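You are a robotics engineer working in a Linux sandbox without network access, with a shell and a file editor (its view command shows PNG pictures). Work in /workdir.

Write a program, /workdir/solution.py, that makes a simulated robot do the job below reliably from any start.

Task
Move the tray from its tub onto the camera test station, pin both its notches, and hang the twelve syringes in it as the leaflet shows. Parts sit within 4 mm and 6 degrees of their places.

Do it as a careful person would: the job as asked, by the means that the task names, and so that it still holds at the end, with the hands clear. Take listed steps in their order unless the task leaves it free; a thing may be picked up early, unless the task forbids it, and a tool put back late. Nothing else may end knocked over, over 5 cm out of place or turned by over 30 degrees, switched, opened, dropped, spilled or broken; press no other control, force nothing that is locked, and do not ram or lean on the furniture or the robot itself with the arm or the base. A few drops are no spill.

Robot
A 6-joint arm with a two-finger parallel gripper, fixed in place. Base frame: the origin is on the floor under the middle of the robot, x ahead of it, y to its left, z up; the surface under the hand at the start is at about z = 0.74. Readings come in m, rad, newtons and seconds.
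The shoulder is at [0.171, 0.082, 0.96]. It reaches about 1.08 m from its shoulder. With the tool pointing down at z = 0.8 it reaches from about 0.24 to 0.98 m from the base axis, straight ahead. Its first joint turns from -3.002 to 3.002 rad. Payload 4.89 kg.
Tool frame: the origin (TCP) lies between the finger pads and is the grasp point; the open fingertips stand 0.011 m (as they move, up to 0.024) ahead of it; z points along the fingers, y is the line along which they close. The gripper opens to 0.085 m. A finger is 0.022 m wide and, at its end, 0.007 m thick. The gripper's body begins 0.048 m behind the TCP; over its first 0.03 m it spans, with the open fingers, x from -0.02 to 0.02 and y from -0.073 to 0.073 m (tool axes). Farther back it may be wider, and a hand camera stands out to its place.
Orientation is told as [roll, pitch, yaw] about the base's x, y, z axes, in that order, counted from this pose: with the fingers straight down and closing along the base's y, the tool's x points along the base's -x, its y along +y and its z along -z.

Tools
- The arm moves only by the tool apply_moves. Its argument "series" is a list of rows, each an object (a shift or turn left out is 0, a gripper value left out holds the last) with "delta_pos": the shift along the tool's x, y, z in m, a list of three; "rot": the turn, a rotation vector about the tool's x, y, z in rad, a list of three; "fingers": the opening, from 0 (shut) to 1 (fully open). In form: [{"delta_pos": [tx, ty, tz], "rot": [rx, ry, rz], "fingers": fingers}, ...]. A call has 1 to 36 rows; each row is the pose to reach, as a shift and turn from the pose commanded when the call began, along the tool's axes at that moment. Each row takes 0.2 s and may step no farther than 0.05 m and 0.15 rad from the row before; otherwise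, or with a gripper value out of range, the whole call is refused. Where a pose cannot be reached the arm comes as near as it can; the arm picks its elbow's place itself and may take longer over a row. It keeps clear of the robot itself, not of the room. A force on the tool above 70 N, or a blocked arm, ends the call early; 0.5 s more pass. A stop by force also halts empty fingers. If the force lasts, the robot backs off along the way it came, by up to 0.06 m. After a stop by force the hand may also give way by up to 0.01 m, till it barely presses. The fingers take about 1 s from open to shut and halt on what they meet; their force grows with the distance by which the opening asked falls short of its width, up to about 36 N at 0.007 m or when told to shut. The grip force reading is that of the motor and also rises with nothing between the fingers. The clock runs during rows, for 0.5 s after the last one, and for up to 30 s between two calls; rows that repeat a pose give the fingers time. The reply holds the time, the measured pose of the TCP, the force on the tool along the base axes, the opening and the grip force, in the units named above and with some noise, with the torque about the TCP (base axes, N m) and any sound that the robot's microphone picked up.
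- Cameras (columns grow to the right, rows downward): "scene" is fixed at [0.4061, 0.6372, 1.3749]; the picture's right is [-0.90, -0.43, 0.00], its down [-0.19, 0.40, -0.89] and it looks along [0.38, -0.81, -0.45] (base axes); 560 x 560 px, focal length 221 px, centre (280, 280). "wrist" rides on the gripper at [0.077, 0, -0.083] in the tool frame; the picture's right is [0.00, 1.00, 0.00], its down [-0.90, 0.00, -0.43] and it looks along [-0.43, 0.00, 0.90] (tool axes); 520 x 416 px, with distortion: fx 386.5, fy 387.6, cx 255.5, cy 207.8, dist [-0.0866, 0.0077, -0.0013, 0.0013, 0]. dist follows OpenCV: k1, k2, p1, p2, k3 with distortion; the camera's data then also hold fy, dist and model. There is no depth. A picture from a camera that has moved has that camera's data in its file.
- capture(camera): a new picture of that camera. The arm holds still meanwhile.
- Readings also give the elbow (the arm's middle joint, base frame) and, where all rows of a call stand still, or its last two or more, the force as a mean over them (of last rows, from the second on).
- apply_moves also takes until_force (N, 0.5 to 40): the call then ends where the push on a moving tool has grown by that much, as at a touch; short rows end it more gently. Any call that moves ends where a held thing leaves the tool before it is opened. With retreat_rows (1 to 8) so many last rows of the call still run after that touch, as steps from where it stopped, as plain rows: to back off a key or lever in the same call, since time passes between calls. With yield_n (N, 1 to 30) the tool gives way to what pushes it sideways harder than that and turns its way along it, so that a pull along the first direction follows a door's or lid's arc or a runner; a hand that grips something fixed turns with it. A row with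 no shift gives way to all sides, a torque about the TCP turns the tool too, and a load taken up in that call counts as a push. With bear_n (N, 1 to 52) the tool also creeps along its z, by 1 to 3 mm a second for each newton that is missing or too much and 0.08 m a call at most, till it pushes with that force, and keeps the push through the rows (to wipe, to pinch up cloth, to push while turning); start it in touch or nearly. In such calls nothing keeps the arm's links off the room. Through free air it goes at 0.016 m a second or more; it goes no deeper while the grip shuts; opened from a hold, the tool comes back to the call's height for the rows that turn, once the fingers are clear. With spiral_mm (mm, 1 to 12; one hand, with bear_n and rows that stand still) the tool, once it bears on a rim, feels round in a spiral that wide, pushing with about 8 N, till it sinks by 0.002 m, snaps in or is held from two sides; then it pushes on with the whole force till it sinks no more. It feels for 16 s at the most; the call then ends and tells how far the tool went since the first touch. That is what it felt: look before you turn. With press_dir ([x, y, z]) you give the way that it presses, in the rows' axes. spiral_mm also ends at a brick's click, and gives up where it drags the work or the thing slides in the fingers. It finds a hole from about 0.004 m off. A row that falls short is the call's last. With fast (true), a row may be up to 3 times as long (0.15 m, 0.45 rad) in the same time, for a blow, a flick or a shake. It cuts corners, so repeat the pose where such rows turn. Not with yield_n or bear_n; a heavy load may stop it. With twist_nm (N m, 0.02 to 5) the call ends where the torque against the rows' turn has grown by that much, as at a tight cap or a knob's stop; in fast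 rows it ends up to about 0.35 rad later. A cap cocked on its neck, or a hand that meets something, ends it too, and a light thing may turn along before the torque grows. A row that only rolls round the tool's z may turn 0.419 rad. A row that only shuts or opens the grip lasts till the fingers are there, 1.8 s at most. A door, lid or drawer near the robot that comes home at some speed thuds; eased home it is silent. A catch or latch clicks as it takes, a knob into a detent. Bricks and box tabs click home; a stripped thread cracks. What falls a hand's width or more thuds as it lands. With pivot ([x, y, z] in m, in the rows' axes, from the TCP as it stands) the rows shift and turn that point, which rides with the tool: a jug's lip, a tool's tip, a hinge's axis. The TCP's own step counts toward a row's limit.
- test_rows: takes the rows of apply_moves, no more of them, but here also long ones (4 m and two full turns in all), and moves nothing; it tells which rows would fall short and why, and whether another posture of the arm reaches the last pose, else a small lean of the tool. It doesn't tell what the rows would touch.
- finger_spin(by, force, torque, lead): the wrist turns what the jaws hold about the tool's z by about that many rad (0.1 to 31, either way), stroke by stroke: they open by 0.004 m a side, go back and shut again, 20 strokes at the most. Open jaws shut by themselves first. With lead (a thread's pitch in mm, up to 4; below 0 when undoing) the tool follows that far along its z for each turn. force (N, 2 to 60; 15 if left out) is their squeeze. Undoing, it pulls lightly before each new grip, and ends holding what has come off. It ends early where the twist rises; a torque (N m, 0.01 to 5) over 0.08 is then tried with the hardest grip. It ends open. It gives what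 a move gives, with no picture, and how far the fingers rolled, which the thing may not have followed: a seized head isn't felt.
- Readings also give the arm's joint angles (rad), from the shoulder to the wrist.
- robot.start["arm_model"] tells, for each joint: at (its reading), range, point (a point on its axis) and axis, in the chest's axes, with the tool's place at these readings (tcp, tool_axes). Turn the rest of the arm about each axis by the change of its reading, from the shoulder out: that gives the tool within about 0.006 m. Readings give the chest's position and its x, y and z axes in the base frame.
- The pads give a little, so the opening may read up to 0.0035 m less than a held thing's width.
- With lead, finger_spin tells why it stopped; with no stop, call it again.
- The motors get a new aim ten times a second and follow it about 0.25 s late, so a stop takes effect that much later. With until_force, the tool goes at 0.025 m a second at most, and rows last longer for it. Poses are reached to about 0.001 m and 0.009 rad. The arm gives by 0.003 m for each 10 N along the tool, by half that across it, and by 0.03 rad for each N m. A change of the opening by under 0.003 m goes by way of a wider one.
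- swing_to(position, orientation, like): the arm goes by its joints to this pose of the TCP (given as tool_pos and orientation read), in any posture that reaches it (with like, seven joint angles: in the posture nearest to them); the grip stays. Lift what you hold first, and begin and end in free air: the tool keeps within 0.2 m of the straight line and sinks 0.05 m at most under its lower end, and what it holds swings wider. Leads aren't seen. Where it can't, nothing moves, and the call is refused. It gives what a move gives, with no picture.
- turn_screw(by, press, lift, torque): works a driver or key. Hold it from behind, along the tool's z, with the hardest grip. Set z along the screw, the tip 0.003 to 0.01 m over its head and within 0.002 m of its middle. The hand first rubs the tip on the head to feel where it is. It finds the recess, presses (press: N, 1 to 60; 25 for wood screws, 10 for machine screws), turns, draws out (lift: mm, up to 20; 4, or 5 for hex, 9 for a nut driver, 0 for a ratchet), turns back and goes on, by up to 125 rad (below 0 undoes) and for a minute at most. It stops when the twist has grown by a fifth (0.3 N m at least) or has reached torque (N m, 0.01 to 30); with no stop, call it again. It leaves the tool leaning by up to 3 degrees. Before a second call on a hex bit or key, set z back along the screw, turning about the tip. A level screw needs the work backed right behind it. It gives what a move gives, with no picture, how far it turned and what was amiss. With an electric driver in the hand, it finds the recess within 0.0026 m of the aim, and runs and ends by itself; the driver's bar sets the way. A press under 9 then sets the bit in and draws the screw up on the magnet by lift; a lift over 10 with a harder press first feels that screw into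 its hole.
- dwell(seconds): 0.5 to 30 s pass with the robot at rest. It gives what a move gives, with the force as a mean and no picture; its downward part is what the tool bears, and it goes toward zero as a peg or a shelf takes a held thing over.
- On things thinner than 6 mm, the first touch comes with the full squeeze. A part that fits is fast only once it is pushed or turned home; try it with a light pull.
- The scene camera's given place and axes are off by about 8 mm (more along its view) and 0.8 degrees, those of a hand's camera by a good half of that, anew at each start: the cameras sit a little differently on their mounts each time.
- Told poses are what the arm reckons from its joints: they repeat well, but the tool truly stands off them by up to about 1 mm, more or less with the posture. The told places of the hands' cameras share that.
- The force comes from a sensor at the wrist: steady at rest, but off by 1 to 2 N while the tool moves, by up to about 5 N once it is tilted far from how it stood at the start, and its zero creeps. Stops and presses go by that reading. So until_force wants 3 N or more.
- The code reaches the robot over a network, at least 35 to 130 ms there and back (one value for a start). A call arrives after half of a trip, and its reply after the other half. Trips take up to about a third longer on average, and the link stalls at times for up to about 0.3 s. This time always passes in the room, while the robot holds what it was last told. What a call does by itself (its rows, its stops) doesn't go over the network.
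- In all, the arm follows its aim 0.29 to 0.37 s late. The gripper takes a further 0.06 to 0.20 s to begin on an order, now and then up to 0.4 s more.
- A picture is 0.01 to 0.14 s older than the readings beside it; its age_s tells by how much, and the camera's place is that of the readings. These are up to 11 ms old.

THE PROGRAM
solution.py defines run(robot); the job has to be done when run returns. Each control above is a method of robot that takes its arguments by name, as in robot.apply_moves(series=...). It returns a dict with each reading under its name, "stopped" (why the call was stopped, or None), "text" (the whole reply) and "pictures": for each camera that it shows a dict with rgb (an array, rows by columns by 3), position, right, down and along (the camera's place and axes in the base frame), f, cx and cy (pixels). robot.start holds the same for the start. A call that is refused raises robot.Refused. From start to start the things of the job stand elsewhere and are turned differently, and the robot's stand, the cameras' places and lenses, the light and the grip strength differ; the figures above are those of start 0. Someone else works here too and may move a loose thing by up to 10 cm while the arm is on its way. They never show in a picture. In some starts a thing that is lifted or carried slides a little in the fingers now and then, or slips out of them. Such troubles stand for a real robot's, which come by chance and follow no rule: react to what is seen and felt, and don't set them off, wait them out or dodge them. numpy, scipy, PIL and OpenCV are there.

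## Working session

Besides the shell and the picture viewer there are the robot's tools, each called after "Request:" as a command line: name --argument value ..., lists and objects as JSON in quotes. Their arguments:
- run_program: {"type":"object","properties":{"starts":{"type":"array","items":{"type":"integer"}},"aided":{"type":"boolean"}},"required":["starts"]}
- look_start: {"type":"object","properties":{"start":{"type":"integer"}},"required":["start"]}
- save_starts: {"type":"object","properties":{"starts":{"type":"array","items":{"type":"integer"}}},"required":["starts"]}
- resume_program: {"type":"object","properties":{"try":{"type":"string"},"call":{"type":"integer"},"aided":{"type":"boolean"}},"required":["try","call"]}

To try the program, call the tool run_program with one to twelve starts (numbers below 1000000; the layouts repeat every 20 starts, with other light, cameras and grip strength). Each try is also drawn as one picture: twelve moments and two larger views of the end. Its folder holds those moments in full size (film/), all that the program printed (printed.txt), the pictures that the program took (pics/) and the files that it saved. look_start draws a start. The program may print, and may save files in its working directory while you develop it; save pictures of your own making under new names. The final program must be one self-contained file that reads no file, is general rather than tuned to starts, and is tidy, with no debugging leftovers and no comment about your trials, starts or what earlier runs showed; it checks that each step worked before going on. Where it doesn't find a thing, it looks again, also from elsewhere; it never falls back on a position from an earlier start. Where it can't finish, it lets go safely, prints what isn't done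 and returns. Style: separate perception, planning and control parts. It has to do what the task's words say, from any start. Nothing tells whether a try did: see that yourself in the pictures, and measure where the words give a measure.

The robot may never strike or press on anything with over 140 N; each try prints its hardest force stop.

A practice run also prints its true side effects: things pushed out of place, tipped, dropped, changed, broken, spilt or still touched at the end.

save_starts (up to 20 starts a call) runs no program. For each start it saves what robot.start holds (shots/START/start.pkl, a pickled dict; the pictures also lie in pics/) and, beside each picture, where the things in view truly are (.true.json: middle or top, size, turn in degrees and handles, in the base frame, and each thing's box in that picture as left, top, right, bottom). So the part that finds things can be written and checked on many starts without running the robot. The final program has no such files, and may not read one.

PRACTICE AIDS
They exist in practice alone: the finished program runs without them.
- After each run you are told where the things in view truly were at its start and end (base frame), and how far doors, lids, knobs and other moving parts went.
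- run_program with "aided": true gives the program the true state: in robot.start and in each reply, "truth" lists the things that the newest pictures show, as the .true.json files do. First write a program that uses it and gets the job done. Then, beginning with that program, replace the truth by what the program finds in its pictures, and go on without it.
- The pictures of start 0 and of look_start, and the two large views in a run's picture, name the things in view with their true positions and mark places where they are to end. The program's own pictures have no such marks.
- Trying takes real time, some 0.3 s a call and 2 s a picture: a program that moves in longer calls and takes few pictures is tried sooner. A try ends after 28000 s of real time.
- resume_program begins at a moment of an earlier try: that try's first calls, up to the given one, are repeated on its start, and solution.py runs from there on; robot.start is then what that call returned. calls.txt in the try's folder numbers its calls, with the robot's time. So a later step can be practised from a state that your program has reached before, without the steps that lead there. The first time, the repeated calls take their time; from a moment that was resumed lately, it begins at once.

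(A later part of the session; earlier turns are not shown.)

```bash
cd /workdir; cat dev/p0_geometry.py dev/p2_planning.py dev/p3_control.py
```

```text
"""Load the camera test station: the tray, its two locating pins, then the twelve syringes.

The file has five parts: geometry, perception, planning, control, and the job that uses them.
Lengths are in metres, angles in radians, and a pose is a 4x4 matrix.
"""
import itertools
from collections import Counter

import cv2
import numpy as np
from numpy.linalg import inv, norm
from scipy.ndimage import gaussian_filter1d, maximum_filter
from scipy.spatial.transform import Rotation

# ======================================================================================
# Geometry
# ======================================================================================
# The frames of rack, station and tray have x to the right and y away, seen from the front.
# The frame of a pin or syringe lies on its axis, under the collar or flange that it rests on.

DEG = np.pi / 180
UP = np.array([0.0, 0.0, 1.0])

BENCH_HEIGHT = 0.74                                     # roughly; the rack tells it exactly
RACK_TOP, STATION_TOP, TUB_LEDGE = 0.0915, 0.085, 0.066  # over the bench
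RACK_SYRINGES = np.array([(x, y, 0) for x in (-0.05, 0, 0.05) for y in (-0.055, 0, 0.055, 0.11)])
RACK_PINS = np.array([(-0.03, -0.11, 0), (0.03, -0.11, 0)])
PIN_HOLES = np.array([(-0.121, 0, 0), (0.121, 0, 0)])
NEST_TOP, FIN_TOP, FIN_WIDTH = 0.0185, 0.040, 0.008     # the heights are over the tray's underside
NESTS = np.array([(0.034 * (column - 2.5), y, NEST_TOP)
                  for y in (0.068, 0.026, -0.026, -0.068) for column in range(6)])
CAP_TOP, CAP_RADIUS, SYRINGE_TIP = 0.0455, 0.0087, -0.0785
KNOB_TOP, KNOB_RADIUS, PIN_TIP = 0.0385, 0.0083, -0.0195

FULL_OPENING = 0.085
CAMERA_PLACE = np.array([0.077, 0.0, -0.083])           # in the tool frame
CAMERA_SLANT = 25.3 * DEG
COLOURS = ("red", "green", "blue", "yellow")


class Setback(Exception):
    """A step did not work; the message says how that showed."""


def frame(position=(0, 0, 0), turn=(0, 0, 0)):
    pose = np.eye(4)
    pose[:3, :3] = Rotation.from_rotvec(turn).as_matrix()
    pose[:3, 3] = position
    return pose


def level(position, yaw):
    return frame(position, (0, 0, yaw))


def apply(pose, points):
    return np.asarray(points) @ pose[:3, :3].T + pose[:3, 3]


def shifted(pose, shift):
    return frame(shift) @ pose


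def raised(pose, height):
    return shifted(pose, height * UP)


def at_height(pose, z):
    return raised(pose, z - pose[2, 3])


def turn_of(pose):
    return Rotation.from_matrix(pose[:3, :3]).as_rotvec()


def yaw_of(pose):
    return np.arctan2(pose[1, 0], pose[0, 0])


def tilt_of(pose):
    return np.arccos(np.clip(pose[2, 2], -1, 1))


def distance(a, b):
    return norm(a[:3, 3] - b[:3, 3])


def unit(vectors):
    return vectors / np.maximum(norm(vectors, axis=-1, keepdims=True), 1e-12)


def tool_pose(position, heading, lean=0.0):
    """Fingers down and leaning towards `heading`; the camera is on the side away from it."""
    return level(position, heading) @ frame(turn=(0, np.pi - lean, 0))


def fingertip_reach(opening):
    """How far the fingertips stand ahead of the TCP."""
    return 0.023 - 0.012 * (opening / FULL_OPENING) ** 2


# ======================================================================================
# Planning
# ======================================================================================

def steps_between(start, goal, pace, turn_pace=0.09):
    """Poses along a straight line that ease in and out, at most `pace` apart."""
    turn = turn_of(inv(start) @ goal)
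    count = int(1.5 * max(distance(start, goal) / pace, norm(turn) / turn_pace)) + 1
    shares = np.arange(1, count + 1) / count
    return [shifted(start @ frame(turn=s * turn), s * (goal[:3, 3] - start[:3, 3]))
            for s in shares ** 2 * (3 - 2 * shares)]


def viewing_pose(target, stand_off, heading, slant):
    """The tool pose from which the camera looks at a target, `slant` off the vertical."""
    pose = tool_pose((0, 0, 0), heading, slant - CAMERA_SLANT)
    gaze = apply(level((0, 0, 0), heading), (np.sin(slant), 0, -np.cos(slant)))
    return shifted(pose, target - stand_off * gaze - apply(pose, CAMERA_PLACE))


def route_over(start, goal, height):
    """Up to a safe height, across, and down."""
    corners = [at_height(pose, height) for pose in (start, goal) if pose[2, 3] < height - 0.002]
    return corners + [goal]


class Reach:
    """Tells from the arm's model whether the tool can follow a route."""

    LEAST_ELBOW_BEND = 0.35

    def __init__(self, start, tool):
        model = start["arm_model"]
        self.used = [k for k, axis in enumerate(model["axis"]) if norm(axis) > 0.5]
        chest = np.transpose(start["chest axes"])
        self.rest, self.tool = np.array(model["at"])[self.used], tool
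        self.points = np.array(model["point"])[self.used] @ chest.T + start["chest position"]
        self.axes = unit(np.array(model["axis"])[self.used] @ chest.T)
        self.low, self.high = (np.array(model["range"])[self.used] + (0.05, -0.05)).T
        self.low[2] = self.LEAST_ELBOW_BEND

    def _forward(self, joints):
        chain, points, axes = np.eye(4), [], []
        turns = Rotation.from_rotvec(self.axes * (joints - self.rest)[:, None]).as_matrix()
        for point, axis, turn in zip(self.points, self.axes, turns):
            points.append(apply(chain, point))
            axes.append(chain[:3, :3] @ axis)
            chain = chain @ np.block([[turn, (point - turn @ point)[:, None]], [np.zeros(3), 1]])
        pose = chain @ self.tool
        return pose, np.c_[np.cross(axes, pose[:3, 3] - points), 0.3 * np.array(axes)].T

    def _solve(self, joints, goal):
        for _ in range(15):
            pose, jacobian = self._forward(joints)
            miss = np.r_[goal[:3, 3] - pose[:3, 3], 0.3 * turn_of(goal @ inv(pose))]
            if norm(miss) < 3e-4:
                return joints
            step = jacobian.T @ np.linalg.solve(jacobian @ jacobian.T + 1e-5 * np.eye(6), miss)
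            joints = np.clip(joints + step * min(1, 0.5 / np.abs(step).max()), self.low, self.high)
        return None

    def allows(self, joint_readings, route):
        joints = np.array(joint_readings)[self.used]
        pose = self._forward(joints)[0]
        for goal in route:
            for step in steps_between(pose, goal, 0.25, 0.8):
                joints = self._solve(joints, step)
                if joints is None:
                    return False
            pose = goal
        return True


def fin_grips():
    """Tool poses in the tray's frame that grip its fin, the most upright and central first.

    A leaning hand reaches farther; it leans so that its camera is on the upper side.
    """
    leans = [0, -10, -15, -20, -25, -30, -35, -40, 10, 20]
    choices = [(0.0, lean) for lean in leans]
    choices += [(offset, lean) for offset in (0.0, 0.01, 0.02) for lean in (-45, -50, -55)]
    for offset, lean in choices:
        for heading in (np.pi, 0):
            pose = tool_pose((0, 0, 0), heading, lean * DEG)
            lowest_corner = apply(pose, [(x, 0, fingertip_reach(0)) for x in (-0.011, 0.011)])[:, 2].min()
            pad = apply(pose, (0, 0, 0.012))
            yield shifted(pose, (-pad[0] - offset * np.sign(pose[0, 2]), 0, NEST_TOP - lowest_corner))


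def nearest_half_turn(pose, yaw):
    """A pose, or the same turned half round, whichever lies nearer to a yaw."""
    return pose if np.cos(yaw_of(pose) - yaw) >= 0 else pose @ level((0, 0, 0), np.pi)


def slides_in_fingers(tool, part):
    """Poses that a held part may have slid or swung to in the plane of the pads."""
    pad = tool @ frame((0, 0, 0.005))
    return [shifted(pad @ frame((x, 0, 0), (0, swing, 0)) @ inv(pad) @ part, -drop * UP)
            for x in np.arange(-0.006, 0.0061, 0.0015) for drop in np.arange(-0.003, 0.024, 0.0015)
            for swing in np.arange(-20, 21, 2) * DEG]


# ======================================================================================
# Control
# ======================================================================================

class Arm:
    """Moves the tool to poses in the base frame and keeps the latest readings."""

    ROWS_PER_CALL = 32

    def __init__(self, robot):
        self.robot = robot
        self.mount = Body(np.eye(4), slack=(0.006, 0.006, 0.015, 0.01, 0.01, 0.01))
        self._note(robot.start)
        self.reach = Reach(robot.start, self.pose)

    def _note(self, reply):
        turn = Rotation.from_euler("xyz", reply["orientation"]).as_rotvec()
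        self.pose = frame(reply["tool_pos"], turn) @ tool_pose((0, 0, 0), 0)
        self.opening, self.joints = reply["width"], reply["joint angles"]

    def _send(self, rows, **options):
        try:
            reply = self.robot.apply_moves(series=rows, **options)
        except self.robot.Refused as refusal:
            raise Setback(f"a move was refused: {refusal}") from refusal
        self._note(reply)
        return reply["stopped"]

    def can_follow(self, route):
        return self.reach.allows(self.joints, route)

    def move(self, *route, pace=0.045, opening=None, touch=None):
        """Follows a route. With `touch` (N) it ends at a contact, and tells whether there was one."""
        poses = [self.pose]
        for goal in route:
            poses += steps_between(poses[-1], goal, pace) + [goal]
        options = {"until_force": touch} if touch else {}
        for first in range(0, len(poses) - 1, self.ROWS_PER_CALL):
            steps = [inv(poses[first]) @ pose for pose in poses[first + 1:first + 1 + self.ROWS_PER_CALL]]
            rows = [{"delta_pos": step[:3, 3].tolist(), "rot": turn_of(step).tolist()} for step in steps]
            if opening is not None:
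                rows[0]["fingers"] = opening / FULL_OPENING
            stopped = self._send(rows, **options)
            if stopped and touch and "as much as was asked" in stopped:
                return True
            if stopped:
                raise Setback(stopped)
        if distance(self.pose, poses[-1]) > 0.006:
            raise Setback("the arm fell short of its goal")
        return False

    def feel(self, goal, force):
        return self.move(goal, pace=0.007, touch=force)

    def set_fingers(self, opening):
        self._send([{"fingers": opening / FULL_OPENING}])

    def holds(self, width):
        return abs(self.opening - width) < 0.003

    def look(self):
        picture = self.robot.capture(camera="wrist")["pictures"]["wrist"]
        return View(picture, self.mount, self.pose, self.opening)
```

```bash
cd /workdir; cat dev/p4_job.py dev/tail.py
```

```text
# ======================================================================================
# The job
# ======================================================================================

class Kind:
    """What the handling needs to know about pins or syringes."""

    def __init__(self, name, top, tip, width, grip_height, standing_outline, held_outline):
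        self.name, self.top, self.tip, self.width = name, top, tip, width
        self.grip_height = grip_height
        self.standing_outline, self.held_outline = standing_outline, held_outline


PIN = Kind("pin", KNOB_TOP, PIN_TIP, 2 * KNOB_RADIUS, 0.033, pin_outline, pin_outline)
SYRINGE = Kind("syringe", CAP_TOP, SYRINGE_TIP, 2 * CAP_RADIUS, 0.042,
               standing_syringe_outline, held_syringe_outline)


def trace(*a): pass


class Job:
    def __init__(self, robot):
        self.arm = Arm(robot)
        self.bench = BENCH_HEIGHT
        self.rack = self.station = self.tray = None
        self.sightings = []
        self.pattern, self.stock = {}, {}

    # ---- getting about

    @property
    def skyline(self):
        """The top of the tallest thing on rack or station."""
        return self.bench + STATION_TOP + NEST_TOP + CAP_TOP

    @property
    def heading(self):
        """The direction from the bench's front to its back."""
        return yaw_of((self.station or self.rack).pose) + np.pi / 2

    def route_to(self, goal):
        return route_over(self.arm.pose, goal, self.skyline + 0.04)

    def look_at(self, target, stand_off, heading, slant):
        """A view of a target; where the wanted pose is out of reach, from the nearest one that isn't."""
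        azimuth = np.arctan2(target[1], target[0])
        choices = [(heading, slant + extra * DEG) for extra in (0, 10, 20)]
        choices += [(azimuth, degrees * DEG) for degrees in (20, 30, 40, 50, 58)]
        for choice in choices:
            route = self.route_to(viewing_pose(target, stand_off, *choice))
            if self.arm.can_follow(route):
                self.arm.move(*route, opening=FULL_OPENING)
                return self.arm.look()
        return None

    def looks(self, requests):
        """Views for (target, stand-off, heading, slant), taken one by one as they are needed."""
        return filter(None, (self.look_at(*request) for request in requests))

    # ---- finding things

    def find_rack(self):
        """Finds the rack, and calibrates the hand camera on it from several sides."""
        sweep = [(apply(level((0, 0, 0), a * DEG), (r, 0, self.bench + RACK_TOP)), 0.45, a * DEG, 25 * DEG)
                 for r in (0.62, 0.85) for a in (-35, -10, 15, -60, 40, 65, -85)]
        for view in itertools.chain([self.arm.look()], self.looks(sweep)):
            found = find_rack(view, self.bench)
            if found and self.calibrate_on(found[0]):
                return
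        raise Setback("the rack is nowhere to be seen")

    def calibrate_on(self, rough):
        self.rack = Body(rough, rack_outline, (0.03, 0.03, 0.01, 0, 0, 0.1))
        middle = apply(rough, (0, 0.01, 0.02))
        views = list(self.looks([(middle, 0.33, self.heading, 0), (middle, 0.31, self.heading - 80 * DEG, 22 * DEG),
                                 (middle, 0.34, self.heading, 42 * DEG), (middle, 0.31, self.heading + 80 * DEG, 22 * DEG)]))
        found = [(view, find_rack(view, self.bench)) for view in views]
        matches = [cap_matches(view, self.rack, *result[1:]) for view, result in found if result]
        if len(matches) < 2:
            return False
        adjust(matches, [self.rack, self.arm.mount])
        self.sightings = [(view, self.rack) for view in views]
        fit(self.sightings, calibrate=True)
        trace('calibrated', self.arm.mount.moved, self.rack.pose[:3, 3], yaw_of(self.rack.pose) / DEG, [support(*s) for s in self.sightings], len(matches))
        self.bench = self.rack.pose[2, 3] - RACK_TOP
        for slot, cap in enumerate(apply(self.rack.pose, RACK_SYRINGES + CAP_TOP * UP)):
            votes = Counter(filter(None, (colour_at(view, cap) for view in views)))
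            self.stock[slot] = votes.most_common(1)[0][0] if votes else None
        return min(support(*sighting) for sighting in self.sightings) > 0.6

    def find_station(self):
        top = self.bench + STATION_TOP
        for view in self.looks((apply(self.rack.pose, (x, 0, 0)), 0.4, self.heading, 15 * DEG)
                               for x in (-0.25, -0.5, 0.25, -0.75, 0.5)):
            pose, score = search_level(view, station_outline(), top)
            if score < 0.3:
                continue
            station = Body(nearest_half_turn(pose, yaw_of(self.rack.pose)), station_outline,
                           (0.01, 0.01, 0.003, 0, 0, 0.1))
            closer = [(view, station) for view in self.looks([(pose[:3, 3], 0.32, self.heading, 10 * DEG)])]
            fit([(view, station)] + closer)
            trace('station', score, station.pose[:3, 3], yaw_of(station.pose) / DEG, [support(*s) for s in closer])
            if closer and support(*closer[0]) > 0.6:
                self.station = station
                self.sightings += [(view, station)] + closer
                fit(self.sightings, (2, 1.5), calibrate=True)
                trace('calibrated', self.arm.mount.moved, self.station.pose[:3, 3], yaw_of(self.station.pose) / DEG)
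                return
        raise Setback("the station is nowhere to be seen")

    def read_leaflet(self):
        requests = [(apply(self.station.pose, (x, 0.27, -0.03)), stand_off, self.heading, slant * DEG)
                    for stand_off, slant in ((0.38, 32), (0.3, 45)) for x in (0.05, -0.13, 0.23, -0.31, 0.41, -0.49)]
        for view in self.looks(requests):
            pattern = read_leaflet(view, self.station.pose[:3, 0])
            trace('leaflet', pattern)
            if pattern and Counter(pattern.values()) == Counter(self.stock.values()):
                self.pattern = pattern
                return
        raise Setback("no leaflet that matches the syringes could be read")

    def tray_in(self, view, heights):
        """The tray, if the view shows it at one of these heights."""
        pose, score = max((search_level(view, tray_outline(), z) for z in heights), key=lambda found: found[1])
        tray = Body(pose, tray_outline, (0.01, 0.01, 0.01, 0.05, 0.05, 0.1))
        if score > 0.2:
            fit([(view, tray)])
        trace('tray', score, tray.pose[:3, 3], yaw_of(tray.pose) / DEG, tilt_of(tray.pose) / DEG, support(view, tray))
        return tray if score > 0.2 and support(view, tray) > 0.45 else None

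    def find_tray(self, near=None):
        heights = [self.bench + TUB_LEDGE]
        spots = [apply(self.station.pose, (x, y, 0)) for x, y in
                 ((-0.33, 0), (-0.55, 0), (-0.4, 0.2), (0, 0), (0.5, 0), (-0.8, 0))]
        if near is not None:
            heights += [self.bench + STATION_TOP, self.bench]
            spots.insert(0, near)
        for view in self.looks((spot, 0.42, self.heading, 15 * DEG) for spot in spots):
            for _ in range(3):
                tray = self.tray_in(view, heights)
                if tray is None:
                    break
                if norm(view.project(tray.pose[:3, 3]) - view.centre) < 60:
                    return tray.pose
                view = self.look_at(tray.pose[:3, 3], 0.38, self.heading, 15 * DEG) or view
        raise Setback("the tray is nowhere to be seen")

    def held_grip(self, view, outline, grip):
        """The tool's pose in the frame of what it holds, as the view shows it."""
        expected = view.tool @ inv(grip)
        slack = (0.003, 0.001, 0.003, 0.02, 0.04, 0.02)
        held = Body(expected, outline, slack)
        fit([(view, held)], (4, 3, 2))
        if support(view, held) < 0.75:
            shape = outline(apply(inv(expected), view.pose[:3, 3]))
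            slid = Body(search_poses(view, shape[::1 + len(shape) // 200], slides_in_fingers(view.tool, expected)),
                        outline, slack)
            fit([(view, slid)], (5, 3, 2))
            held = max(held, slid, key=lambda body: support(view, body))
        change = inv(expected) @ held.pose
        trace('held', change[:3, 3] * 1000, turn_of(change) / DEG, support(view, held), held.pose[:3, 3])
        if support(view, held) < 0.45:
            raise Setback("the held part doesn't show between the fingers")
        return inv(held.pose) @ view.tool

    # ---- the tray

    def plan_tray_grip(self, tray):
        goal = nearest_half_turn(self.station.pose, yaw_of(tray))
        for grip in fin_grips():
            above = raised(tray @ grip, 0.065)
            if self.arm.can_follow(self.route_to(above) + [tray @ grip, above, raised(goal @ grip, 0.05), goal @ grip]):
                return grip
        raise Setback("the tray is out of reach")

    def take_tray(self, tray):
        """Grips the fin and lifts the tray; the tray is looked for anew if it isn't where it was."""
        arm = self.arm
        for _ in range(5):
            grip = self.plan_tray_grip(tray)
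            arm.move(*self.route_to(raised(tray @ grip, 0.06)), opening=0.022)
            seen = self.tray_in(arm.look(), [tray[2, 3]])
            if seen is not None and distance(seen.pose, tray) < 0.006:
                tray = nearest_half_turn(seen.pose, yaw_of(tray))
                arm.move(raised(tray @ grip, 0.035))
                if not arm.feel(tray @ grip, 6):
                    there = Body(tray, tray_outline, (0.003, 0.003, 0.003, 0.02, 0.02, 0.05))
                    view = arm.look()
                    fit([(view, there)], (5, 3, 2))
                    trace('at fin', there.moved * 1000, support(view, there))
                    if support(view, there) > 0.5 and abs(there.moved[1]) < 0.003:
                        arm.set_fingers(0)
                        if arm.holds(FIN_WIDTH):
                            grip = inv(there.pose) @ arm.pose
                            arm.move(raised(arm.pose, 0.065), pace=0.012)
                            return grip
                        arm.set_fingers(0.022)
                arm.move(raised(arm.pose, 0.06))
            tray = self.find_tray(tray[:3, 3])
        raise Setback("the tray's fin could not be gripped")

    def set_tray_down(self, grip):
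        arm = self.arm
        grip = self.held_grip(arm.look(), tray_outline, grip)
        goal = nearest_half_turn(self.station.pose, yaw_of(arm.pose @ inv(grip)))
        arm.move(raised(goal, 0.047) @ grip, pace=0.025)
        for height in (0.018, 0):
            grip = self.held_grip(arm.look(), tray_outline, grip)
            arm.move(at_height(goal @ grip, arm.pose[2, 3]))
            arm.feel(raised(goal, height or -0.004) @ grip, 5)
        trace('set down', (inv(goal) @ arm.pose @ inv(grip))[:3, 3] * 1000)
        arm.set_fingers(0.02)
        arm.move(raised(arm.pose, 0.06))

    def tray_is_seated(self):
        middle = apply(self.station.pose, NEST_TOP * UP)
        views = list(self.looks([(middle, 0.28, self.heading + 60 * DEG, 25 * DEG), (middle, 0.27, self.heading, 10 * DEG)]))
        tray = self.tray_in(views[-1], [self.station.pose[2, 3]])
        if tray is None:
            return False
        tray = Body(nearest_half_turn(tray.pose, yaw_of(self.station.pose)), tray_outline, tray.slack)
        fit(self.sightings + [(view, tray) for view in views], (2, 1.5), calibrate=True)
        notches = apply(inv(self.station.pose) @ tray.pose, PIN_HOLES) - PIN_HOLES
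        trace('seated', notches.ravel() * 1000, tilt_of(tray.pose) / DEG, self.arm.mount.moved)
        self.tray = tray
        return np.abs(notches[:, :2]).max() < 0.0016 and np.abs(notches[:, 2]).max() < 0.002 and tilt_of(tray.pose) < DEG

    def move_tray(self):
        near = None
        for _ in range(5):
            try:
                self.set_tray_down(self.take_tray(self.find_tray(near)))
                if self.tray_is_seated():
                    return
            except Setback as setback:
                trace('SETBACK', setback)
                self.arm.look()
                self.arm.set_fingers(0.022)
                self.arm.move(raised(self.arm.pose, 0.05))
            near = self.arm.pose[:3, 3] * (1, 1, 0) + self.station.pose[2, 3] * UP
        raise Setback("the tray could not be seated")

    # ---- pins and syringes

    def standing(self, view, kind, colour, seat):
        """The pose of a part that stands at about `seat`, or None if the view shows none there."""
        part = Body(seat, kind.standing_outline, (0.003, 0.003, 0.0005, 0.01, 0.01, 0))
        fit([(view, part)], (5, 3, 2))
        trace('standing', part.moved * 1000, support(view, part), colour_at(view, apply(part.pose, (kind.top - 0.001) * UP)))
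        if support(view, part) > 0.5 and colour_at(view, apply(part.pose, (kind.top - 0.001) * UP)) == colour:
            return part.pose
        return None

    def transfer(self, kind, colour, source, target):
        arm = self.arm
        source, target = level(source, self.heading), level(target, self.heading)
        carry = self.skyline + 0.022 - kind.tip
        for lean in (0, 10, 20, 30):
            grip = tool_pose((0, 0, kind.grip_height), 0, lean * DEG)
            route = [pose @ grip for pose in (source, at_height(source, carry), at_height(target, carry), target)]
            if arm.can_follow(self.route_to(route[0]) + route):
                break
        arm.move(*self.route_to(raised(source @ grip, 0.055)), opening=0.032)
        part = self.standing(arm.look(), kind, colour, source)
        if part is None:
            raise Setback("the part isn't there")
        source = level(apply(part, kind.grip_height * UP) - kind.grip_height * UP, self.heading)
        arm.move(raised(source @ grip, 0.036))
        if arm.feel(source @ grip, 5):
            raise Setback("the fingers met something")
        arm.set_fingers(0)
        if not arm.holds(kind.width):
            raise Setback("no grip")
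        arm.move(at_height(source, carry) @ grip, pace=0.03)
        grip = self.held_grip(arm.look(), kind.held_outline, grip)
        arm.move(at_height(target, carry) @ grip, pace=0.035)
        grip = self.held_grip(arm.look(), kind.held_outline, grip)
        for _ in range(4):
            arm.move(raised(target, 0.008 - kind.tip) @ grip, pace=0.025)
            view = arm.look()
            grip = self.held_grip(view, kind.held_outline, grip)
            tray = Body(self.tray.pose, tray_outline, (0.002, 0.002, 0.001, 0, 0, 0))
            fit([(view, tray)], (3, 2))
            seat = shifted(target, tray.pose[:3, 3] - self.tray.pose[:3, 3])
            trace('local', tray.moved[:3] * 1000, support(view, tray))
            arm.move(raised(seat, 0.005 - kind.tip) @ grip)
            touched = arm.feel(raised(seat, -0.004) @ grip, 5)
            short = (inv(seat) @ arm.pose @ inv(grip))[:3, 3]
            trace('inserted', touched, short * 1000)
            if short[2] < 0.002:
                break
        else:
            raise Setback("it doesn't go in")
        arm.set_fingers(0.03)
        arm.move(raised(arm.pose, 0.055))
        if self.standing(arm.look(), kind, colour, seat) is None:
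            raise Setback("it isn't seated")

    def do(self):
        self.find_rack()
        self.find_station()
        self.read_leaflet()
        self.move_tray()
        for slot, hole in zip(RACK_PINS, PIN_HOLES):
            trace('PIN')
            self.transfer(PIN, "yellow", apply(self.rack.pose, slot), apply(self.station.pose, hole))
        for nest, colour in self.pattern.items():
            slot = next(slot for slot in self.stock if self.stock[slot] == colour)
            del self.stock[slot]
            trace('SYRINGE', nest, colour, slot)
            self.transfer(SYRINGE, colour, apply(self.rack.pose, RACK_SYRINGES[slot]), apply(self.tray.pose, NESTS[nest]))
        self.look_at(apply(self.station.pose, 0.04 * UP), 0.32, self.heading, 5 * DEG)


def run(robot):
    job = Job(robot)
    try:
        job.do()
    except Setback as setback:
        print("Not done:", setback)
        job.arm.look()
        job.arm.set_fingers(0.04)
        job.arm.move(raised(job.arm.pose, 0.05))
        job.look_at(job.arm.pose[:3, 3] * (1, 1, 0) + 0.8 * UP, 0.38, job.heading, 10 * DEG)
        job.arm.robot.capture(camera="scene")


# ---- development tail
import sys
np.set_printoptions(precision=4, suppress=True, linewidth=200)
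_log = open('log.txt', 'w')
def trace(*a):
    print(*[round(float(x), 3) if isinstance(x, (float, np.floating)) else ([round(float(y), 2) for y in x] if isinstance(x, list) and x and isinstance(x[0], (float, np.floating)) else x) for x in a], file=_log, flush=True)
class _Spy:
    def __init__(s, r):
        s.r = r; s.start = r.start; s.Refused = r.Refused; s.n = 0; s.prev = {}
        s.truth(r.start)
    def truth(s, o):
        for t in o.get('truth') or []:
            if 'tub' in t['name'] or 'leaflet' in t['name']:
                v = (t['centre'], t.get('yaw'), t.get('tilt'))
                if s.prev.get(t['name']) != v: trace('      TRUTH', t['name'], v)
                s.prev[t['name']] = v
            elif ('syringe' in t['name'] or 'pin' in t['name']) and (t['centre'][2] > 0.845 or t.get('tilt')) or 'wide' in t['name'] and s.prev.get('w') != t['centre']:
                if 'wide' in t['name']: s.prev['w'] = t['centre']
                trace('      TRUTH', t['name'], t['centre'], t.get('yaw'), t.get('tilt'))
    def __getattr__(s, name):
        def call(**k):
            o = getattr(s.r, name)(**k); s.n += 1
            if name == 'capture':
                trace('   #%d capture' % s.n); s.truth(o)
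            elif name != 'test_rows':
                extra = [l for l in o['text'].split('\n') if 'sound' in l or 'heard' in l or 'micro' in l]
                trace('   #%d' % s.n, name, 't', o['t'], o['tool_pos'], o['orientation'], 'F', o['force'], 'w', o['width'], o['finger_force'], (o['stopped'] or '')[:150], *extra)
            return o
        return call
_run = run
def run(robot):
    _run(_Spy(robot))
```

```bash
cd /workdir; cat dev/p1_perception.py
```

```text
# ======================================================================================
# Perception
# ======================================================================================
# An outline is an array with a row for each edge point of a thing, in the thing's frame:
# place, direction along the edge, outward direction, and how the inside differs from the outside.

LIGHTER, DARKER, MORE_VIVID, DIFFERENT = range(4)


def arc(centre, radius, contrast, middle=0.0, span=2 * np.pi, count=24):
    angle = middle + span * ((np.arange(count) + 0.5) / count - 0.5)
    outward = np.stack([np.cos(angle), np.sin(angle), 0 * angle], 1)
    return np.c_[centre + radius * outward, np.cross(UP, outward), outward, np.full(count, contrast)]


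def line(start, end, outward, contrast, count=16):
    rest = np.r_[unit(np.subtract(end, start)), outward, contrast]
    return np.c_[np.linspace(start, end, count), np.tile(rest, (count, 1))]


def flanks(low, high, radius, facing, contrast, count=8):
    """The two sides of an upright cylinder, seen from the bearing `facing`."""
    side = np.array([-np.sin(facing), np.cos(facing), 0])
    return np.vstack([line(s * radius * side + low * UP, s * radius * side + high * UP, s * side,
                           contrast, count) for s in (1, -1)])


def tray_outline(_eye=None):
    return np.vstack([arc(nest, radius, contrast, count=16) for nest in NESTS
                      for radius, contrast in ((0.0076, DARKER), (0.0096, LIGHTER))])


def station_outline(_eye=None):
    edges = [arc(hole, 0.0055, DARKER) for hole in PIN_HOLES]
    for s in (1, -1):
        edges += [arc((x, s * 0.1032, 0), 0.002, DARKER, count=8) for x in (-0.1284, 0.1284)]
        edges += [line((-0.055, s * 0.114, 0), (0.055, s * 0.114, 0), (0, s, 0), LIGHTER),
                  line((-0.1, s * 0.0922, 0), (0.1, s * 0.0922, 0), (0, s, 0), DARKER, 24),
                  line((s * 0.106, -0.085, 0), (s * 0.106, 0.085, 0), (s, 0, 0), DIFFERENT),
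                  line((s * 0.14, -0.11, 0), (s * 0.14, 0.11, 0), (s, 0, 0), DIFFERENT)]
        edges += [line((x, s * 0.0922, 0), (x * 1.25, s * 0.0922, 0), (0, s, 0), DARKER, 6)
                  for x in (-0.11, 0.11)]
    return np.vstack(edges)


def standing_syringe_outline(eye):
    facing = np.arctan2(eye[1], eye[0])
    return np.vstack([arc(CAP_TOP * UP, CAP_RADIUS, MORE_VIVID, facing + np.pi, np.pi, 14),
                      arc((CAP_TOP - 0.002) * UP, CAP_RADIUS, MORE_VIVID, facing, np.pi, 14),
                      arc(0.0022 * UP, 0.0115, LIGHTER)])


def pin_outline(eye):
    facing = np.arctan2(eye[1], eye[0])
    return np.vstack([arc((KNOB_TOP - 0.0009) * UP, 0.0074, MORE_VIVID, facing + np.pi, 140 * DEG, 20),
                      arc(0.0083 * UP, KNOB_RADIUS, MORE_VIVID, facing, 130 * DEG, 20),
                      arc(0.0086 * UP, 0.0116, DIFFERENT, facing, 110 * DEG, 14),
                      flanks(0.014, 0.034, KNOB_RADIUS, facing, DIFFERENT)])


def held_syringe_outline(eye):
    facing = np.arctan2(eye[1], eye[0])
    return np.vstack([arc(CAP_TOP * UP, CAP_RADIUS, DIFFERENT, facing + np.pi, 120 * DEG, 14),
                      arc((CAP_TOP - 0.0025) * UP, CAP_RADIUS, DIFFERENT, facing, 140 * DEG, 14),
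                      arc(0.0024 * UP, 0.0055, MORE_VIVID, facing, 170 * DEG, 16),
                      arc(0 * UP, 0.0115, DIFFERENT, facing, 170 * DEG, 18),
                      arc((SYRINGE_TIP + 0.003) * UP, 0.0040, MORE_VIVID, facing, 150 * DEG, 12),
                      flanks(0.006, 0.030, 0.0055, facing, DIFFERENT)])


def rack_outline(eye):
    parts = [standing_syringe_outline(eye - slot) for slot in RACK_SYRINGES]
    for part, slot in zip(parts, RACK_SYRINGES):
        part[:, :3] += slot
    return np.vstack(parts)


class Body:
    """A pose to be estimated. `slack` is how far it may be off: along and about its own x, y, z."""

    def __init__(self, pose, outline=None, slack=(0.01, 0.01, 0.01, 0, 0, 0.1)):
        self.pose, self.outline = pose, outline
        self.slack = np.maximum(slack, 1e-6)
        self.moved = np.zeros(6)

    def nudge(self, step):
        self.pose = self.pose @ frame(step[:3], step[3:])
        self.moved += step


class View:
    """A picture of the hand camera. `mount` is the error of the camera's told place."""

    def __init__(self, picture, mount, tool, opening):
        self.mount, self.tool = mount, tool
        axes = np.transpose([picture["right"], picture["down"], picture["along"]])
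        self.told = frame(picture["position"], Rotation.from_matrix(axes).as_rotvec())
        self.focal = np.array([picture["f"], picture.get("fy", picture["f"])])
        self.centre = np.array([picture["cx"], picture["cy"]])
        self.distortion = np.array(picture.get("dist", np.zeros(5)), float)
        self.rgb = cv2.GaussianBlur(np.asarray(picture["rgb"], np.float32), (0, 0), 0.7)
        self.layers = np.dstack([self.rgb, np.ptp(self.rgb, axis=2)])
        red, green, blue = np.moveaxis(self.rgb, 2, 0)
        self.tints = np.dstack([red - np.maximum(green, blue), green - np.maximum(red, blue),
                                blue - np.maximum(red, green), np.minimum(red, green) - blue])
        self.tints /= self.rgb.max(2, keepdims=True) + 15
        self.colour = np.where(self.tints.max(2) > 0.22, self.tints.argmax(2), -1)
        self.vivid = cv2.dilate((self.colour >= 0).astype(np.uint8), np.ones((5, 5)))
        self.clear = self._clear_of_fingers(opening)

    @property
    def pose(self):
        return self.told @ self.mount.pose

    def _clear_of_fingers(self, opening):
        clear = np.zeros(self.colour.shape, np.uint8)
        clear[4:-4, 4:-4] = 1
        tip = fingertip_reach(opening)
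        for side in (1, -1):
            for section in (((tip, 0.009), (-0.014, 0.017)), ((-0.002, 0.017), (-0.03, 0.04))):
                corners = [(x, side * (opening / 2 + y), z) for z, width in section
                           for x in (-0.011, 0.012) for y in (0.0012, width)]
                hull = cv2.convexHull(self.project(apply(self.tool, corners)).astype(np.int32))
                cv2.fillConvexPoly(clear, hull, 0)
        return clear

    def project(self, points):
        local = apply(inv(self.pose), points)
        x, y = np.moveaxis(np.clip(local[..., :2] / np.maximum(local[..., 2:], 1e-3), -1.5, 1.5), -1, 0)
        k1, k2, p1, p2, k3 = self.distortion
        r2 = x * x + y * y
        gain = 1 + r2 * (k1 + r2 * (k2 + r2 * k3))
        bent = np.stack([x * gain + 2 * p1 * x * y + p2 * (r2 + 2 * x * x),
                         y * gain + 2 * p2 * x * y + p1 * (r2 + 2 * y * y)], -1)
        return bent * self.focal + self.centre

    def rays(self, pixels):
        bent = ((np.reshape(pixels, (-1, 2)) - self.centre) / self.focal).reshape(-1, 1, 2)
        flat = cv2.undistortPoints(bent, np.eye(3), self.distortion).reshape(-1, 2)
        return unit(np.c_[flat, np.ones(len(flat))] @ self.pose[:3, :3].T)

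    def on_plane(self, pixels, z):
        rays, eye = self.rays(pixels), self.pose[:3, 3]
        return eye + rays * ((z - eye[2]) / np.minimum(rays[:, 2:], -0.05))

    def scale_at(self, point):
        """Pixels per metre."""
        return self.focal[0] / max(apply(inv(self.pose), point)[2], 0.02)

    def edge_pixels(self, pose, outline):
        """Where the outline's points should show, and their outward normals in the picture."""
        places = outline[..., :3]
        pixels = self.project(apply(pose, places))
        along = self.project(apply(pose, places + 1e-4 * outline[..., 3:6])) - pixels
        outward = self.project(apply(pose, places + 1e-4 * outline[..., 6:9])) - pixels
        normals = unit(along[..., ::-1] * (1, -1))
        return pixels, normals * np.sign((normals * outward).sum(-1, keepdims=True))


def sample(image, pixels, smooth=True):
    flat = np.asarray(pixels, np.float32).reshape(-1, 2)
    padded = np.resize(flat, (-(-len(flat) // 256), 256, 2))
    values = cv2.remap(image, padded, None, cv2.INTER_LINEAR if smooth else cv2.INTER_NEAREST)
    return values.reshape(-1, *image.shape[2:])[:len(flat)].reshape(np.shape(pixels)[:-1] + image.shape[2:])


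def match_edges(view, body, reach):
    """Looks `reach` pixels to either side of the body's outline for its edges.

    Returns the matched points, their pixels and normals, and the number of points in sight.
    """
    outline = body.outline(apply(inv(body.pose), view.pose[:3, 3]))
    pixels, normals = view.edge_pixels(body.pose, outline)
    contrast = outline[:, 9].astype(int)
    hidden = (sample(view.vivid, pixels, False) > 0) & np.isin(contrast, (LIGHTER, DARKER))
    seen = (sample(view.clear, pixels, False) > 0) & ~hidden
    steps = np.arange(-reach - 1, reach + 1.01, 0.25)
    profiles = sample(view.layers, pixels[:, None] + steps[:, None] * normals[:, None])
    slope = 4 * gaussian_filter1d(profiles, 1.5, axis=1, order=1, mode="nearest")
    grey = slope[..., :3].mean(2)
    rows = np.arange(len(pixels))
    response = np.stack([-grey, grey, -slope[..., 3], norm(slope[..., :3], axis=2) / 1.7])[contrast, rows]
    best = np.argmax(response[:, 4:-4] * (1 - 0.3 * (steps[4:-4] / reach) ** 2), 1) + 4
    for _ in range(3):
        best = np.clip(best + np.sign(response[rows, best + 1] - response[rows, best - 1]).astype(int)
                       * (np.maximum(response[rows, best + 1], response[rows, best - 1]) > response[rows, best]),
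                       3, len(steps) - 4)
    before, peak, after = (response[rows, best + k] for k in (-1, 0, 1))
    offset = steps[best] + 0.125 * (before - after) / np.minimum(before - 2 * peak + after, -1e-6)
    found = seen & (peak >= before) & (peak >= after) & (peak > 2.5)
    return outline[found, :3], (pixels + offset[:, None] * normals)[found], normals[found], seen.sum()


def adjust(matches, bodies):
    """Moves the bodies (the camera's mount may be one) so that the matched points fit best."""
    columns = {id(body): slice(6 * k, 6 * k + 6) for k, body in enumerate(bodies)}
    stiffness = np.concatenate([body.slack for body in bodies]) ** -2
    for _ in range(5):
        system = np.diag(stiffness)
        pull = stiffness * np.concatenate([body.moved for body in bodies])
        for view, body, points, pixels, normals in matches:
            if not len(points):
                continue
            relative = inv(view.pose) @ body.pose
            local = apply(relative, points)
            miss = ((view.project(apply(body.pose, points)) - pixels) * normals).sum(1)
            across = normals * view.focal / local[:, 2:]
            slope = np.c_[across, -(across * local[:, :2]).sum(1) / local[:, 2]]
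            jacobian = np.zeros((len(points), len(stiffness)))
            own = slope @ relative[:3, :3]
            jacobian[:, columns[id(body)]] = np.c_[own, np.cross(points, own)]
            if id(view.mount) in columns:
                jacobian[:, columns[id(view.mount)]] = -np.c_[slope, np.cross(local, slope)]
            spread = max(0.5, 2 * np.median(np.abs(miss)))
            weight = 0.5 / (spread ** 2 + miss ** 2)
            system += jacobian.T @ (weight[:, None] * jacobian)
            pull += jacobian.T @ (weight * miss)
        step = -np.linalg.solve(system, pull)
        for body in bodies:
            body.nudge(step[columns[id(body)]])


def fit(sightings, reaches=(3, 2, 1.5), calibrate=False):
    """Fits each body to the edges in its views; `sightings` holds pairs of view and body."""
    bodies = list({id(body): body for _, body in sightings}.values())
    if calibrate:
        bodies.append(sightings[0][0].mount)
    for reach in reaches:
        adjust([(view, body, *match_edges(view, body, reach)[:3]) for view, body in sightings], bodies)


def support(view, body):
    """The share of the body's outline in sight that has an edge right on it."""
    points, pixels, normals, in_sight = match_edges(view, body, 2)
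    if in_sight < 20 or not len(points):
        return 0.0
    miss = ((view.project(apply(body.pose, points)) - pixels) * normals).sum(1)
    tolerance = max(1.0, 0.0004 * view.scale_at(body.pose[:3, 3]))
    return (np.abs(miss) < tolerance).sum() / in_sight


def edge_directions(image, blur):
    """Two layers that hold twice the bearing of the edge at each pixel, faint edges counting less."""
    gx, gy = (cv2.Sobel(image, cv2.CV_32F, k, 1 - k, scale=1 / 8) for k in (1, 0))
    strength = (gx * gx + gy * gy).mean(2, keepdims=True) + 16
    field = np.dstack([(gx * gx - gy * gy).mean(2), (2 * gx * gy).mean(2)]) / strength
    return cv2.GaussianBlur(field, (0, 0), blur)


def doubled(normals):
    x, y = normals[..., 0], normals[..., 1]
    return np.stack([x * x - y * y, 2 * x * y], -1)


def search_level(view, outline, z, cell=0.0015, extent=0.33):
    """The level pose at height z, with any yaw, at which an outline matches a view best."""
    top = outline[0, 2]
    middle = view.on_plane(view.centre, z + top)[0]
    axis = np.arange(-extent, extent, cell)
    ground = middle + np.stack([*np.meshgrid(axis, axis), np.zeros((len(axis),) * 2)], -1)
    pixels = view.project(ground)
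    field = edge_directions(sample(view.rgb, pixels), 0.9)
    field *= cv2.erode(sample(view.clear, pixels, False), np.ones((5, 5)))[..., None]
    half = int(norm(outline[:, :2], axis=1).max() / cell) + 2
    size = (cv2.getOptimalDFTSize(len(axis) + half),) * 2
    spectrum = np.fft.fft2(field[..., 0] + 1j * field[..., 1], size)
    best_score, best_pose = -1.0, None
    for yaw in np.arange(0, np.pi, 2 * DEG):
        turned = level((0, 0, 0), yaw)
        column, row = np.round(apply(turned, outline[:, :3])[:, :2] / cell).astype(int).T
        kernel = np.zeros(size, np.complex64)
        np.add.at(kernel, (row, column), doubled(apply(turned, outline[:, 6:9])) @ (1, 1j))
        scores = np.fft.ifft2(spectrum * np.fft.fft2(kernel).conj()).real[:len(axis), :len(axis)]
        peak = np.unravel_index(scores.argmax(), scores.shape)
        if scores[peak] / len(outline) > best_score:
            best_score, best_pose = scores[peak] / len(outline), level(ground[peak] - top * UP, yaw)
    return best_pose, best_score


def search_poses(view, outline, poses):
    """The one of many poses at which an outline matches a view best."""
    field = edge_directions(view.rgb, 2.0) * view.clear[..., None]
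    poses = np.array(poses)
    placed = np.concatenate([np.einsum("kij,nj->kni", poses[:, :3, :3], outline[:, c:c + 3])
                             for c in (0, 3, 6)], -1)
    placed[..., :3] += poses[:, None, :3, 3]
    pixels, normals = view.edge_pixels(np.eye(4), placed)
    return poses[(sample(field, pixels) * doubled(normals)).sum((1, 2)).argmax()]


def find_heads(view, z):
    """The coloured heads of upright pins and syringes: their pixels and colour numbers."""
    pixels, colours = [], []
    for colour in range(len(COLOURS)):
        mask = (view.colour == colour).astype(np.uint8)
        depth = cv2.GaussianBlur(cv2.distanceTransform(mask, cv2.DIST_L2, 5), (0, 0), 1.0)
        count, labels = cv2.connectedComponents(mask)
        for label in np.flatnonzero(np.bincount(labels.ravel(), minlength=count)[1:] > 40) + 1:
            blob = np.where(labels == label, depth, 0)
            rows, columns = np.nonzero(blob > blob.max() - 0.8)
            pixel = np.array([columns.mean(), rows.mean()])
            radius = (blob.max() + 1) / view.scale_at(view.on_plane(pixel, z)[0])
            if 0.0055 < radius < 0.0115:
                pixels.append(pixel)
                colours.append(colour)
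    return np.reshape(pixels, (-1, 2)), np.array(colours, int)


def find_rack(view, bench):
    """The rack's rough pose, with the slots and pixels of the syringe caps that gave it, or None."""
    top = bench + RACK_TOP
    pixels, colours = find_heads(view, top + CAP_TOP)
    if len(pixels) < 9:
        return None
    is_pin = colours == COLOURS.index("yellow")
    spots = np.where(is_pin, view.on_plane(pixels, top + 0.025)[:, :2] @ (1, 1j),
                     view.on_plane(pixels, top + CAP_TOP)[:, :2] @ (1, 1j))
    slots = np.vstack([RACK_SYRINGES, RACK_PINS])[:, :2] @ (1, 1j)
    wrong_kind = (np.arange(len(slots)) >= len(RACK_SYRINGES))[:, None] != is_pin
    best = None
    for a, b in itertools.permutations(np.flatnonzero(~is_pin), 2):
        for first, second in itertools.combinations(slots[:len(RACK_SYRINGES)], 2):
            turn = (spots[b] - spots[a]) / (second - first)
            if abs(second - first) < 0.1 or not 0.87 < abs(turn) < 1.15:
                continue
            gaps = np.abs((spots[a] + (slots - first) * turn)[:, None] - spots) + wrong_kind
            score = np.maximum(1 - (gaps.min(1) / 0.012) ** 2, 0).sum()
            if best is None or score > best[0]:
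                best = score, spots[a] - first * turn, np.angle(turn), gaps
    if best is None:
        return None
    _, origin, yaw, gaps = best
    matched = gaps.min(1) < 0.01
    caps = np.flatnonzero(matched[:len(RACK_SYRINGES)])
    if len(caps) < 8 or not matched[len(RACK_SYRINGES):].any():
        return None
    return level((origin.real, origin.imag, top), yaw), caps, pixels[gaps.argmin(1)[caps]]


def cap_matches(view, rack, slots, pixels):
    """Cap centres in the form that `adjust` takes."""
    points = np.repeat(RACK_SYRINGES[slots] + (CAP_TOP - 0.001) * UP, 2, 0)
    return view, rack, points, np.repeat(pixels, 2, 0), np.tile(np.eye(2), (len(slots), 1))


def colour_at(view, point, radius=0.004):
    """The colour that covers a small level disc round a point, or None."""
    pixels = view.project(np.vstack([arc(point, r, 0, count=12)[:, :3] for r in (radius, radius / 2)]))
    if not sample(view.clear, pixels, False).all():
        return None
    colour, count = Counter(sample(view.colour.astype(np.int16), pixels, False)).most_common(1)[0]
    return COLOURS[colour] if colour >= 0 and count > 0.7 * len(pixels) else None


def read_leaflet(view, rightward):
    """Reads the leaflet's plan view: {nest number: colour}, or None if it isn't wholly legible.

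    The plan is a grid of 24 dots between the two yellow pins. `rightward` is the direction,
    in the base frame, in which the text roughly runs.
    """
    darkest = np.log(view.rgb.min(2) + 25)
    blobs = cv2.GaussianBlur(darkest, (0, 0), 4.0) - cv2.GaussianBlur(darkest, (0, 0), 1.8)
    rows, columns = np.nonzero((blobs == maximum_filter(blobs, 7)) & (blobs > 0.1) & (view.clear > 0))
    dots = np.c_[columns, rows].astype(float)
    yellow = (view.colour == COLOURS.index("yellow")).astype(np.uint8)
    _, _, stats, centres = cv2.connectedComponentsWithStats(yellow)
    pins = centres[1:][(stats[1:, cv2.CC_STAT_AREA] > 8) & (stats[1:, cv2.CC_STAT_AREA] < 400)]
    if len(dots) < len(NESTS):
        return None
    grid = NESTS[:, :2] / norm(PIN_HOLES[1] - PIN_HOLES[0])
    for left, right in itertools.permutations(pins, 2):
        across, span = right - left, norm(right - left)
        if not 45 < span < 260 or unit(np.diff(view.rays([left, right]), axis=0))[0] @ rightward < 0.5:
            continue
        guesses = np.array([(left + right) / 2 + grid @ [across, shear * across + squash * across[::-1] * (1, -1)]
                            for shear in np.arange(-0.45, 0.46, 0.075) for squash in np.arange(0.55, 1.3, 0.06)])
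        gaps = norm(guesses[:, :, None] - dots, axis=3)
        places = guesses[np.minimum(gaps.min(2), 0.06 * span).sum(1).argmin()]
        for tolerance in (0.06 * span, 0.04 * span, 1.2 + 0.008 * span):
            gaps = norm(places[:, None] - dots, axis=2)
            close = gaps.min(1) < tolerance
            if close.sum() < 16:
                break
            mapping, _ = cv2.findHomography(grid[close], dots[gaps.argmin(1)[close]])
            places = cv2.perspectiveTransform(grid[None], mapping)[0]
        if not close.all():
            continue
        tints = sample(cv2.GaussianBlur(view.tints, (0, 0), 0.8), places)[:, :3]
        strength = tints.max(1)
        if not np.any((strength > 0.10) & (strength < 0.16)):
            return {nest: COLOURS[tints[nest].argmax()] for nest in np.flatnonzero(strength > 0.13).tolist()}
    return None
```

```bash
cd /workdir; ls runs/006_start14/pics | head -30; cat dev/t1.py; cat dev/mont.py; python3 dev/mont.py 2 1.5 runs/006_start14/pics/017_wrist.png runs/006_start14/pics/020_wrist.png
```

```text
000_scene.json
000_scene.png
000_wrist.json
000_wrist.png
001_wrist.json
001_wrist.png
003_wrist.json
003_wrist.png
006_wrist.json
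006_wrist.png
009_wrist.json
009_wrist.png
012_wrist.json
012_wrist.png
015_wrist.json
015_wrist.png
017_wrist.json
017_wrist.png
020_wrist.json
020_wrist.png
022_wrist.json
022_wrist.png
026_wrist.json
026_wrist.png
030_wrist.json
030_wrist.png
034_wrist.json
034_wrist.png
038_wrist.json
038_wrist.png
import sys,time,pickle,glob,json
exec(open('/workdir/dev/p0_geometry.py').read()+open('/workdir/dev/p1_perception.py').read())
sys.path.insert(0,'/workdir/dev'); from mont import mont
np.set_printoptions(precision=4,suppress=True,linewidth=150)
MT=np.eye(4); MT[:3,:3]=np.array([[0,1,0],[-0.9043,0,-0.4269],[-0.4269,0,0.9043]]).T; MT[:3,3]=CAMERA_PLACE
def newmount(): return Body(np.eye(4),None,(0.006,0.006,0.015,0.01,0.01,0.01))
def mk(pic,mount,opening=0.085):
    axes=np.transpose([pic["right"],pic["down"],pic["along"]]); told=frame(pic["position"],Rotation.from_matrix(axes).as_rotvec())
    return View(pic,mount,told@inv(MT),opening)
def lv(f,mount,opening=0.085):
    o=pickle.load(open(f,'rb')); return mk(o['pictures']['wrist'],mount,opening)
def draw(v,bodies,k=1,crop=None):
    im=v.rgb[...,::-1].astype(np.uint8).copy(); im[v.clear==0]=im[v.clear==0]//2+np.array([60,0,60],np.uint8)
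    im=cv2.resize(im,None,fx=k,fy=k,interpolation=cv2.INTER_CUBIC)
    for b in bodies:
        o=b.outline(apply(inv(b.pose),v.pose[:3,3]))
        for u in v.project(apply(b.pose,o[:,:3])): cv2.circle(im,tuple(np.round((u+.5)*k-.5).astype(int)),0 if k<2 else 1,(255,255,0),-1)
    if crop: im=im[crop[1]*k:crop[3]*k,crop[0]*k:crop[2]*k]
    return im
if __name__=='__main__':
    for i in range(20):
        v=lv(f'/workdir/shots/{i}/start.pkl',newmount()); t=time.time(); r=find_rack(v,0.74)
        print(i,None if r is None else (r[0][:3,3],round(yaw_of(r[0])/DEG,1),len(r[1])),read_leaflet(v,np.array([-.7,-.7,0])),round(time.time()-t,2))
    d='/workdir/runs/004_start16/'; m=newmount()
    V=[lv(d+f'rack{k}.pkl',m) for k in (13,14,15,16)]
    F=[find_rack(v,0.74) for v in V]; print([f and len(f[1]) for f in F])
    rack=Body(F[0][0],rack_outline,(0.03,0.03,0.01,0,0,0.1))
    adjust([cap_matches(v,rack,*f[1:]) for v,f in zip(V,F) if f],[rack,m]); print(m.moved,rack.pose[:3,3],yaw_of(rack.pose)/DEG)
    fit([(v,rack) for v in V],calibrate=True); print(m.moved,rack.pose[:3,3],yaw_of(rack.pose)/DEG,[support(v,rack) for v in V])
    L=[draw(V[1],[rack])]
    for f in sorted(glob.glob(d+'tray*.pkl'))+sorted(glob.glob(d+'st*.pkl'))[:4]:
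        v=lv(f,m)
        for o,z in ((tray_outline,0.806),(station_outline,0.825)):
            t=time.time(); p,s=search_level(v,o(),z); b=Body(p,o,(0.01,0.01,0.002,0,0,0.1)); fit([(v,b)]); print(f[-10:],o.__name__,round(s,2),b.pose[:3,3],round(yaw_of(b.pose)/DEG,2),round(support(v,b),2),round(time.time()-t,1))
    for f in ['lf1','lf2','lf3','st1']: print(read_leaflet(lv(f'/workdir/runs/003_start0/{f}.pkl',m),np.array([-.7,-.7,0])))
    d='/workdir/runs/005_start16/'
    for f,o,g in (('d0_lift',held_syringe_outline,0.0401),('d0_over',held_syringe_outline,0.0401),('d1_lift',held_syringe_outline,0.0535),('d1_over',held_syringe_outline,0.0535),('c_lift',held_pin_outline,0.0365),('c_over',held_pin_outline,0.0365)):
        v=lv(d+f+'.pkl',m,0.017); grip=tool_pose((0,0,g),np.pi/2); b=Body(v.tool@inv(grip),o,(0.0005,0.003,0.003,0.05,0.02,0)); fit([(v,b)],(5,3,2)); print(f,b.moved*1000,support(v,b))
        L.append(draw(v,[b],3,(170,150,343,416)))
    v=lv(d+'a_lift.pkl',m,0.008); grip=tool_pose((0,0,0.039),np.pi,20*DEG); b=Body(v.tool@inv(grip),tray_outline,(0.003,0.003,0.003,0.05,0.05,0.02));fit([(v,b)],(5,3,2)); print(b.moved*1000,support(v,b)); L.append(draw(v,[b]))
    mont(L,4)
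import sys,pickle,cv2,numpy as np,glob
def load(f):
    if f.endswith('.pkl'):
        o=pickle.load(open(f,'rb')); return list(o['pictures'].values())[-1]['rgb'][...,::-1].copy()
    return cv2.imread(f)
def mont(fs,cols=3,scale=1.0,out='/workdir/tmp/m.png'):
    L=[]
    for f in fs:
        im=load(f) if isinstance(f,str) else f
        if scale!=1: im=cv2.resize(im,None,fx=scale,fy=scale,interpolation=cv2.INTER_CUBIC if scale>1 else cv2.INTER_AREA)
        if isinstance(f,str): cv2.putText(im,f.split('/')[-1],(3,14),0,0.5,(0,255,255),1)
        L.append(im)
    h=max(x.shape[0] for x in L); w=max(x.shape[1] for x in L)
    L=[np.pad(x,((0,h-x.shape[0]),(0,w-x.shape[1]),(0,0))) for x in L]
    while len(L)%cols: L.append(L[0]*0)
    cv2.imwrite(out,np.vstack([np.hstack(L[i:i+cols]) for i in range(0,len(L),cols)]))
if __name__=='__main__':
    mont(sys.argv[3:],int(sys.argv[1]),float(sys.argv[2]))
```

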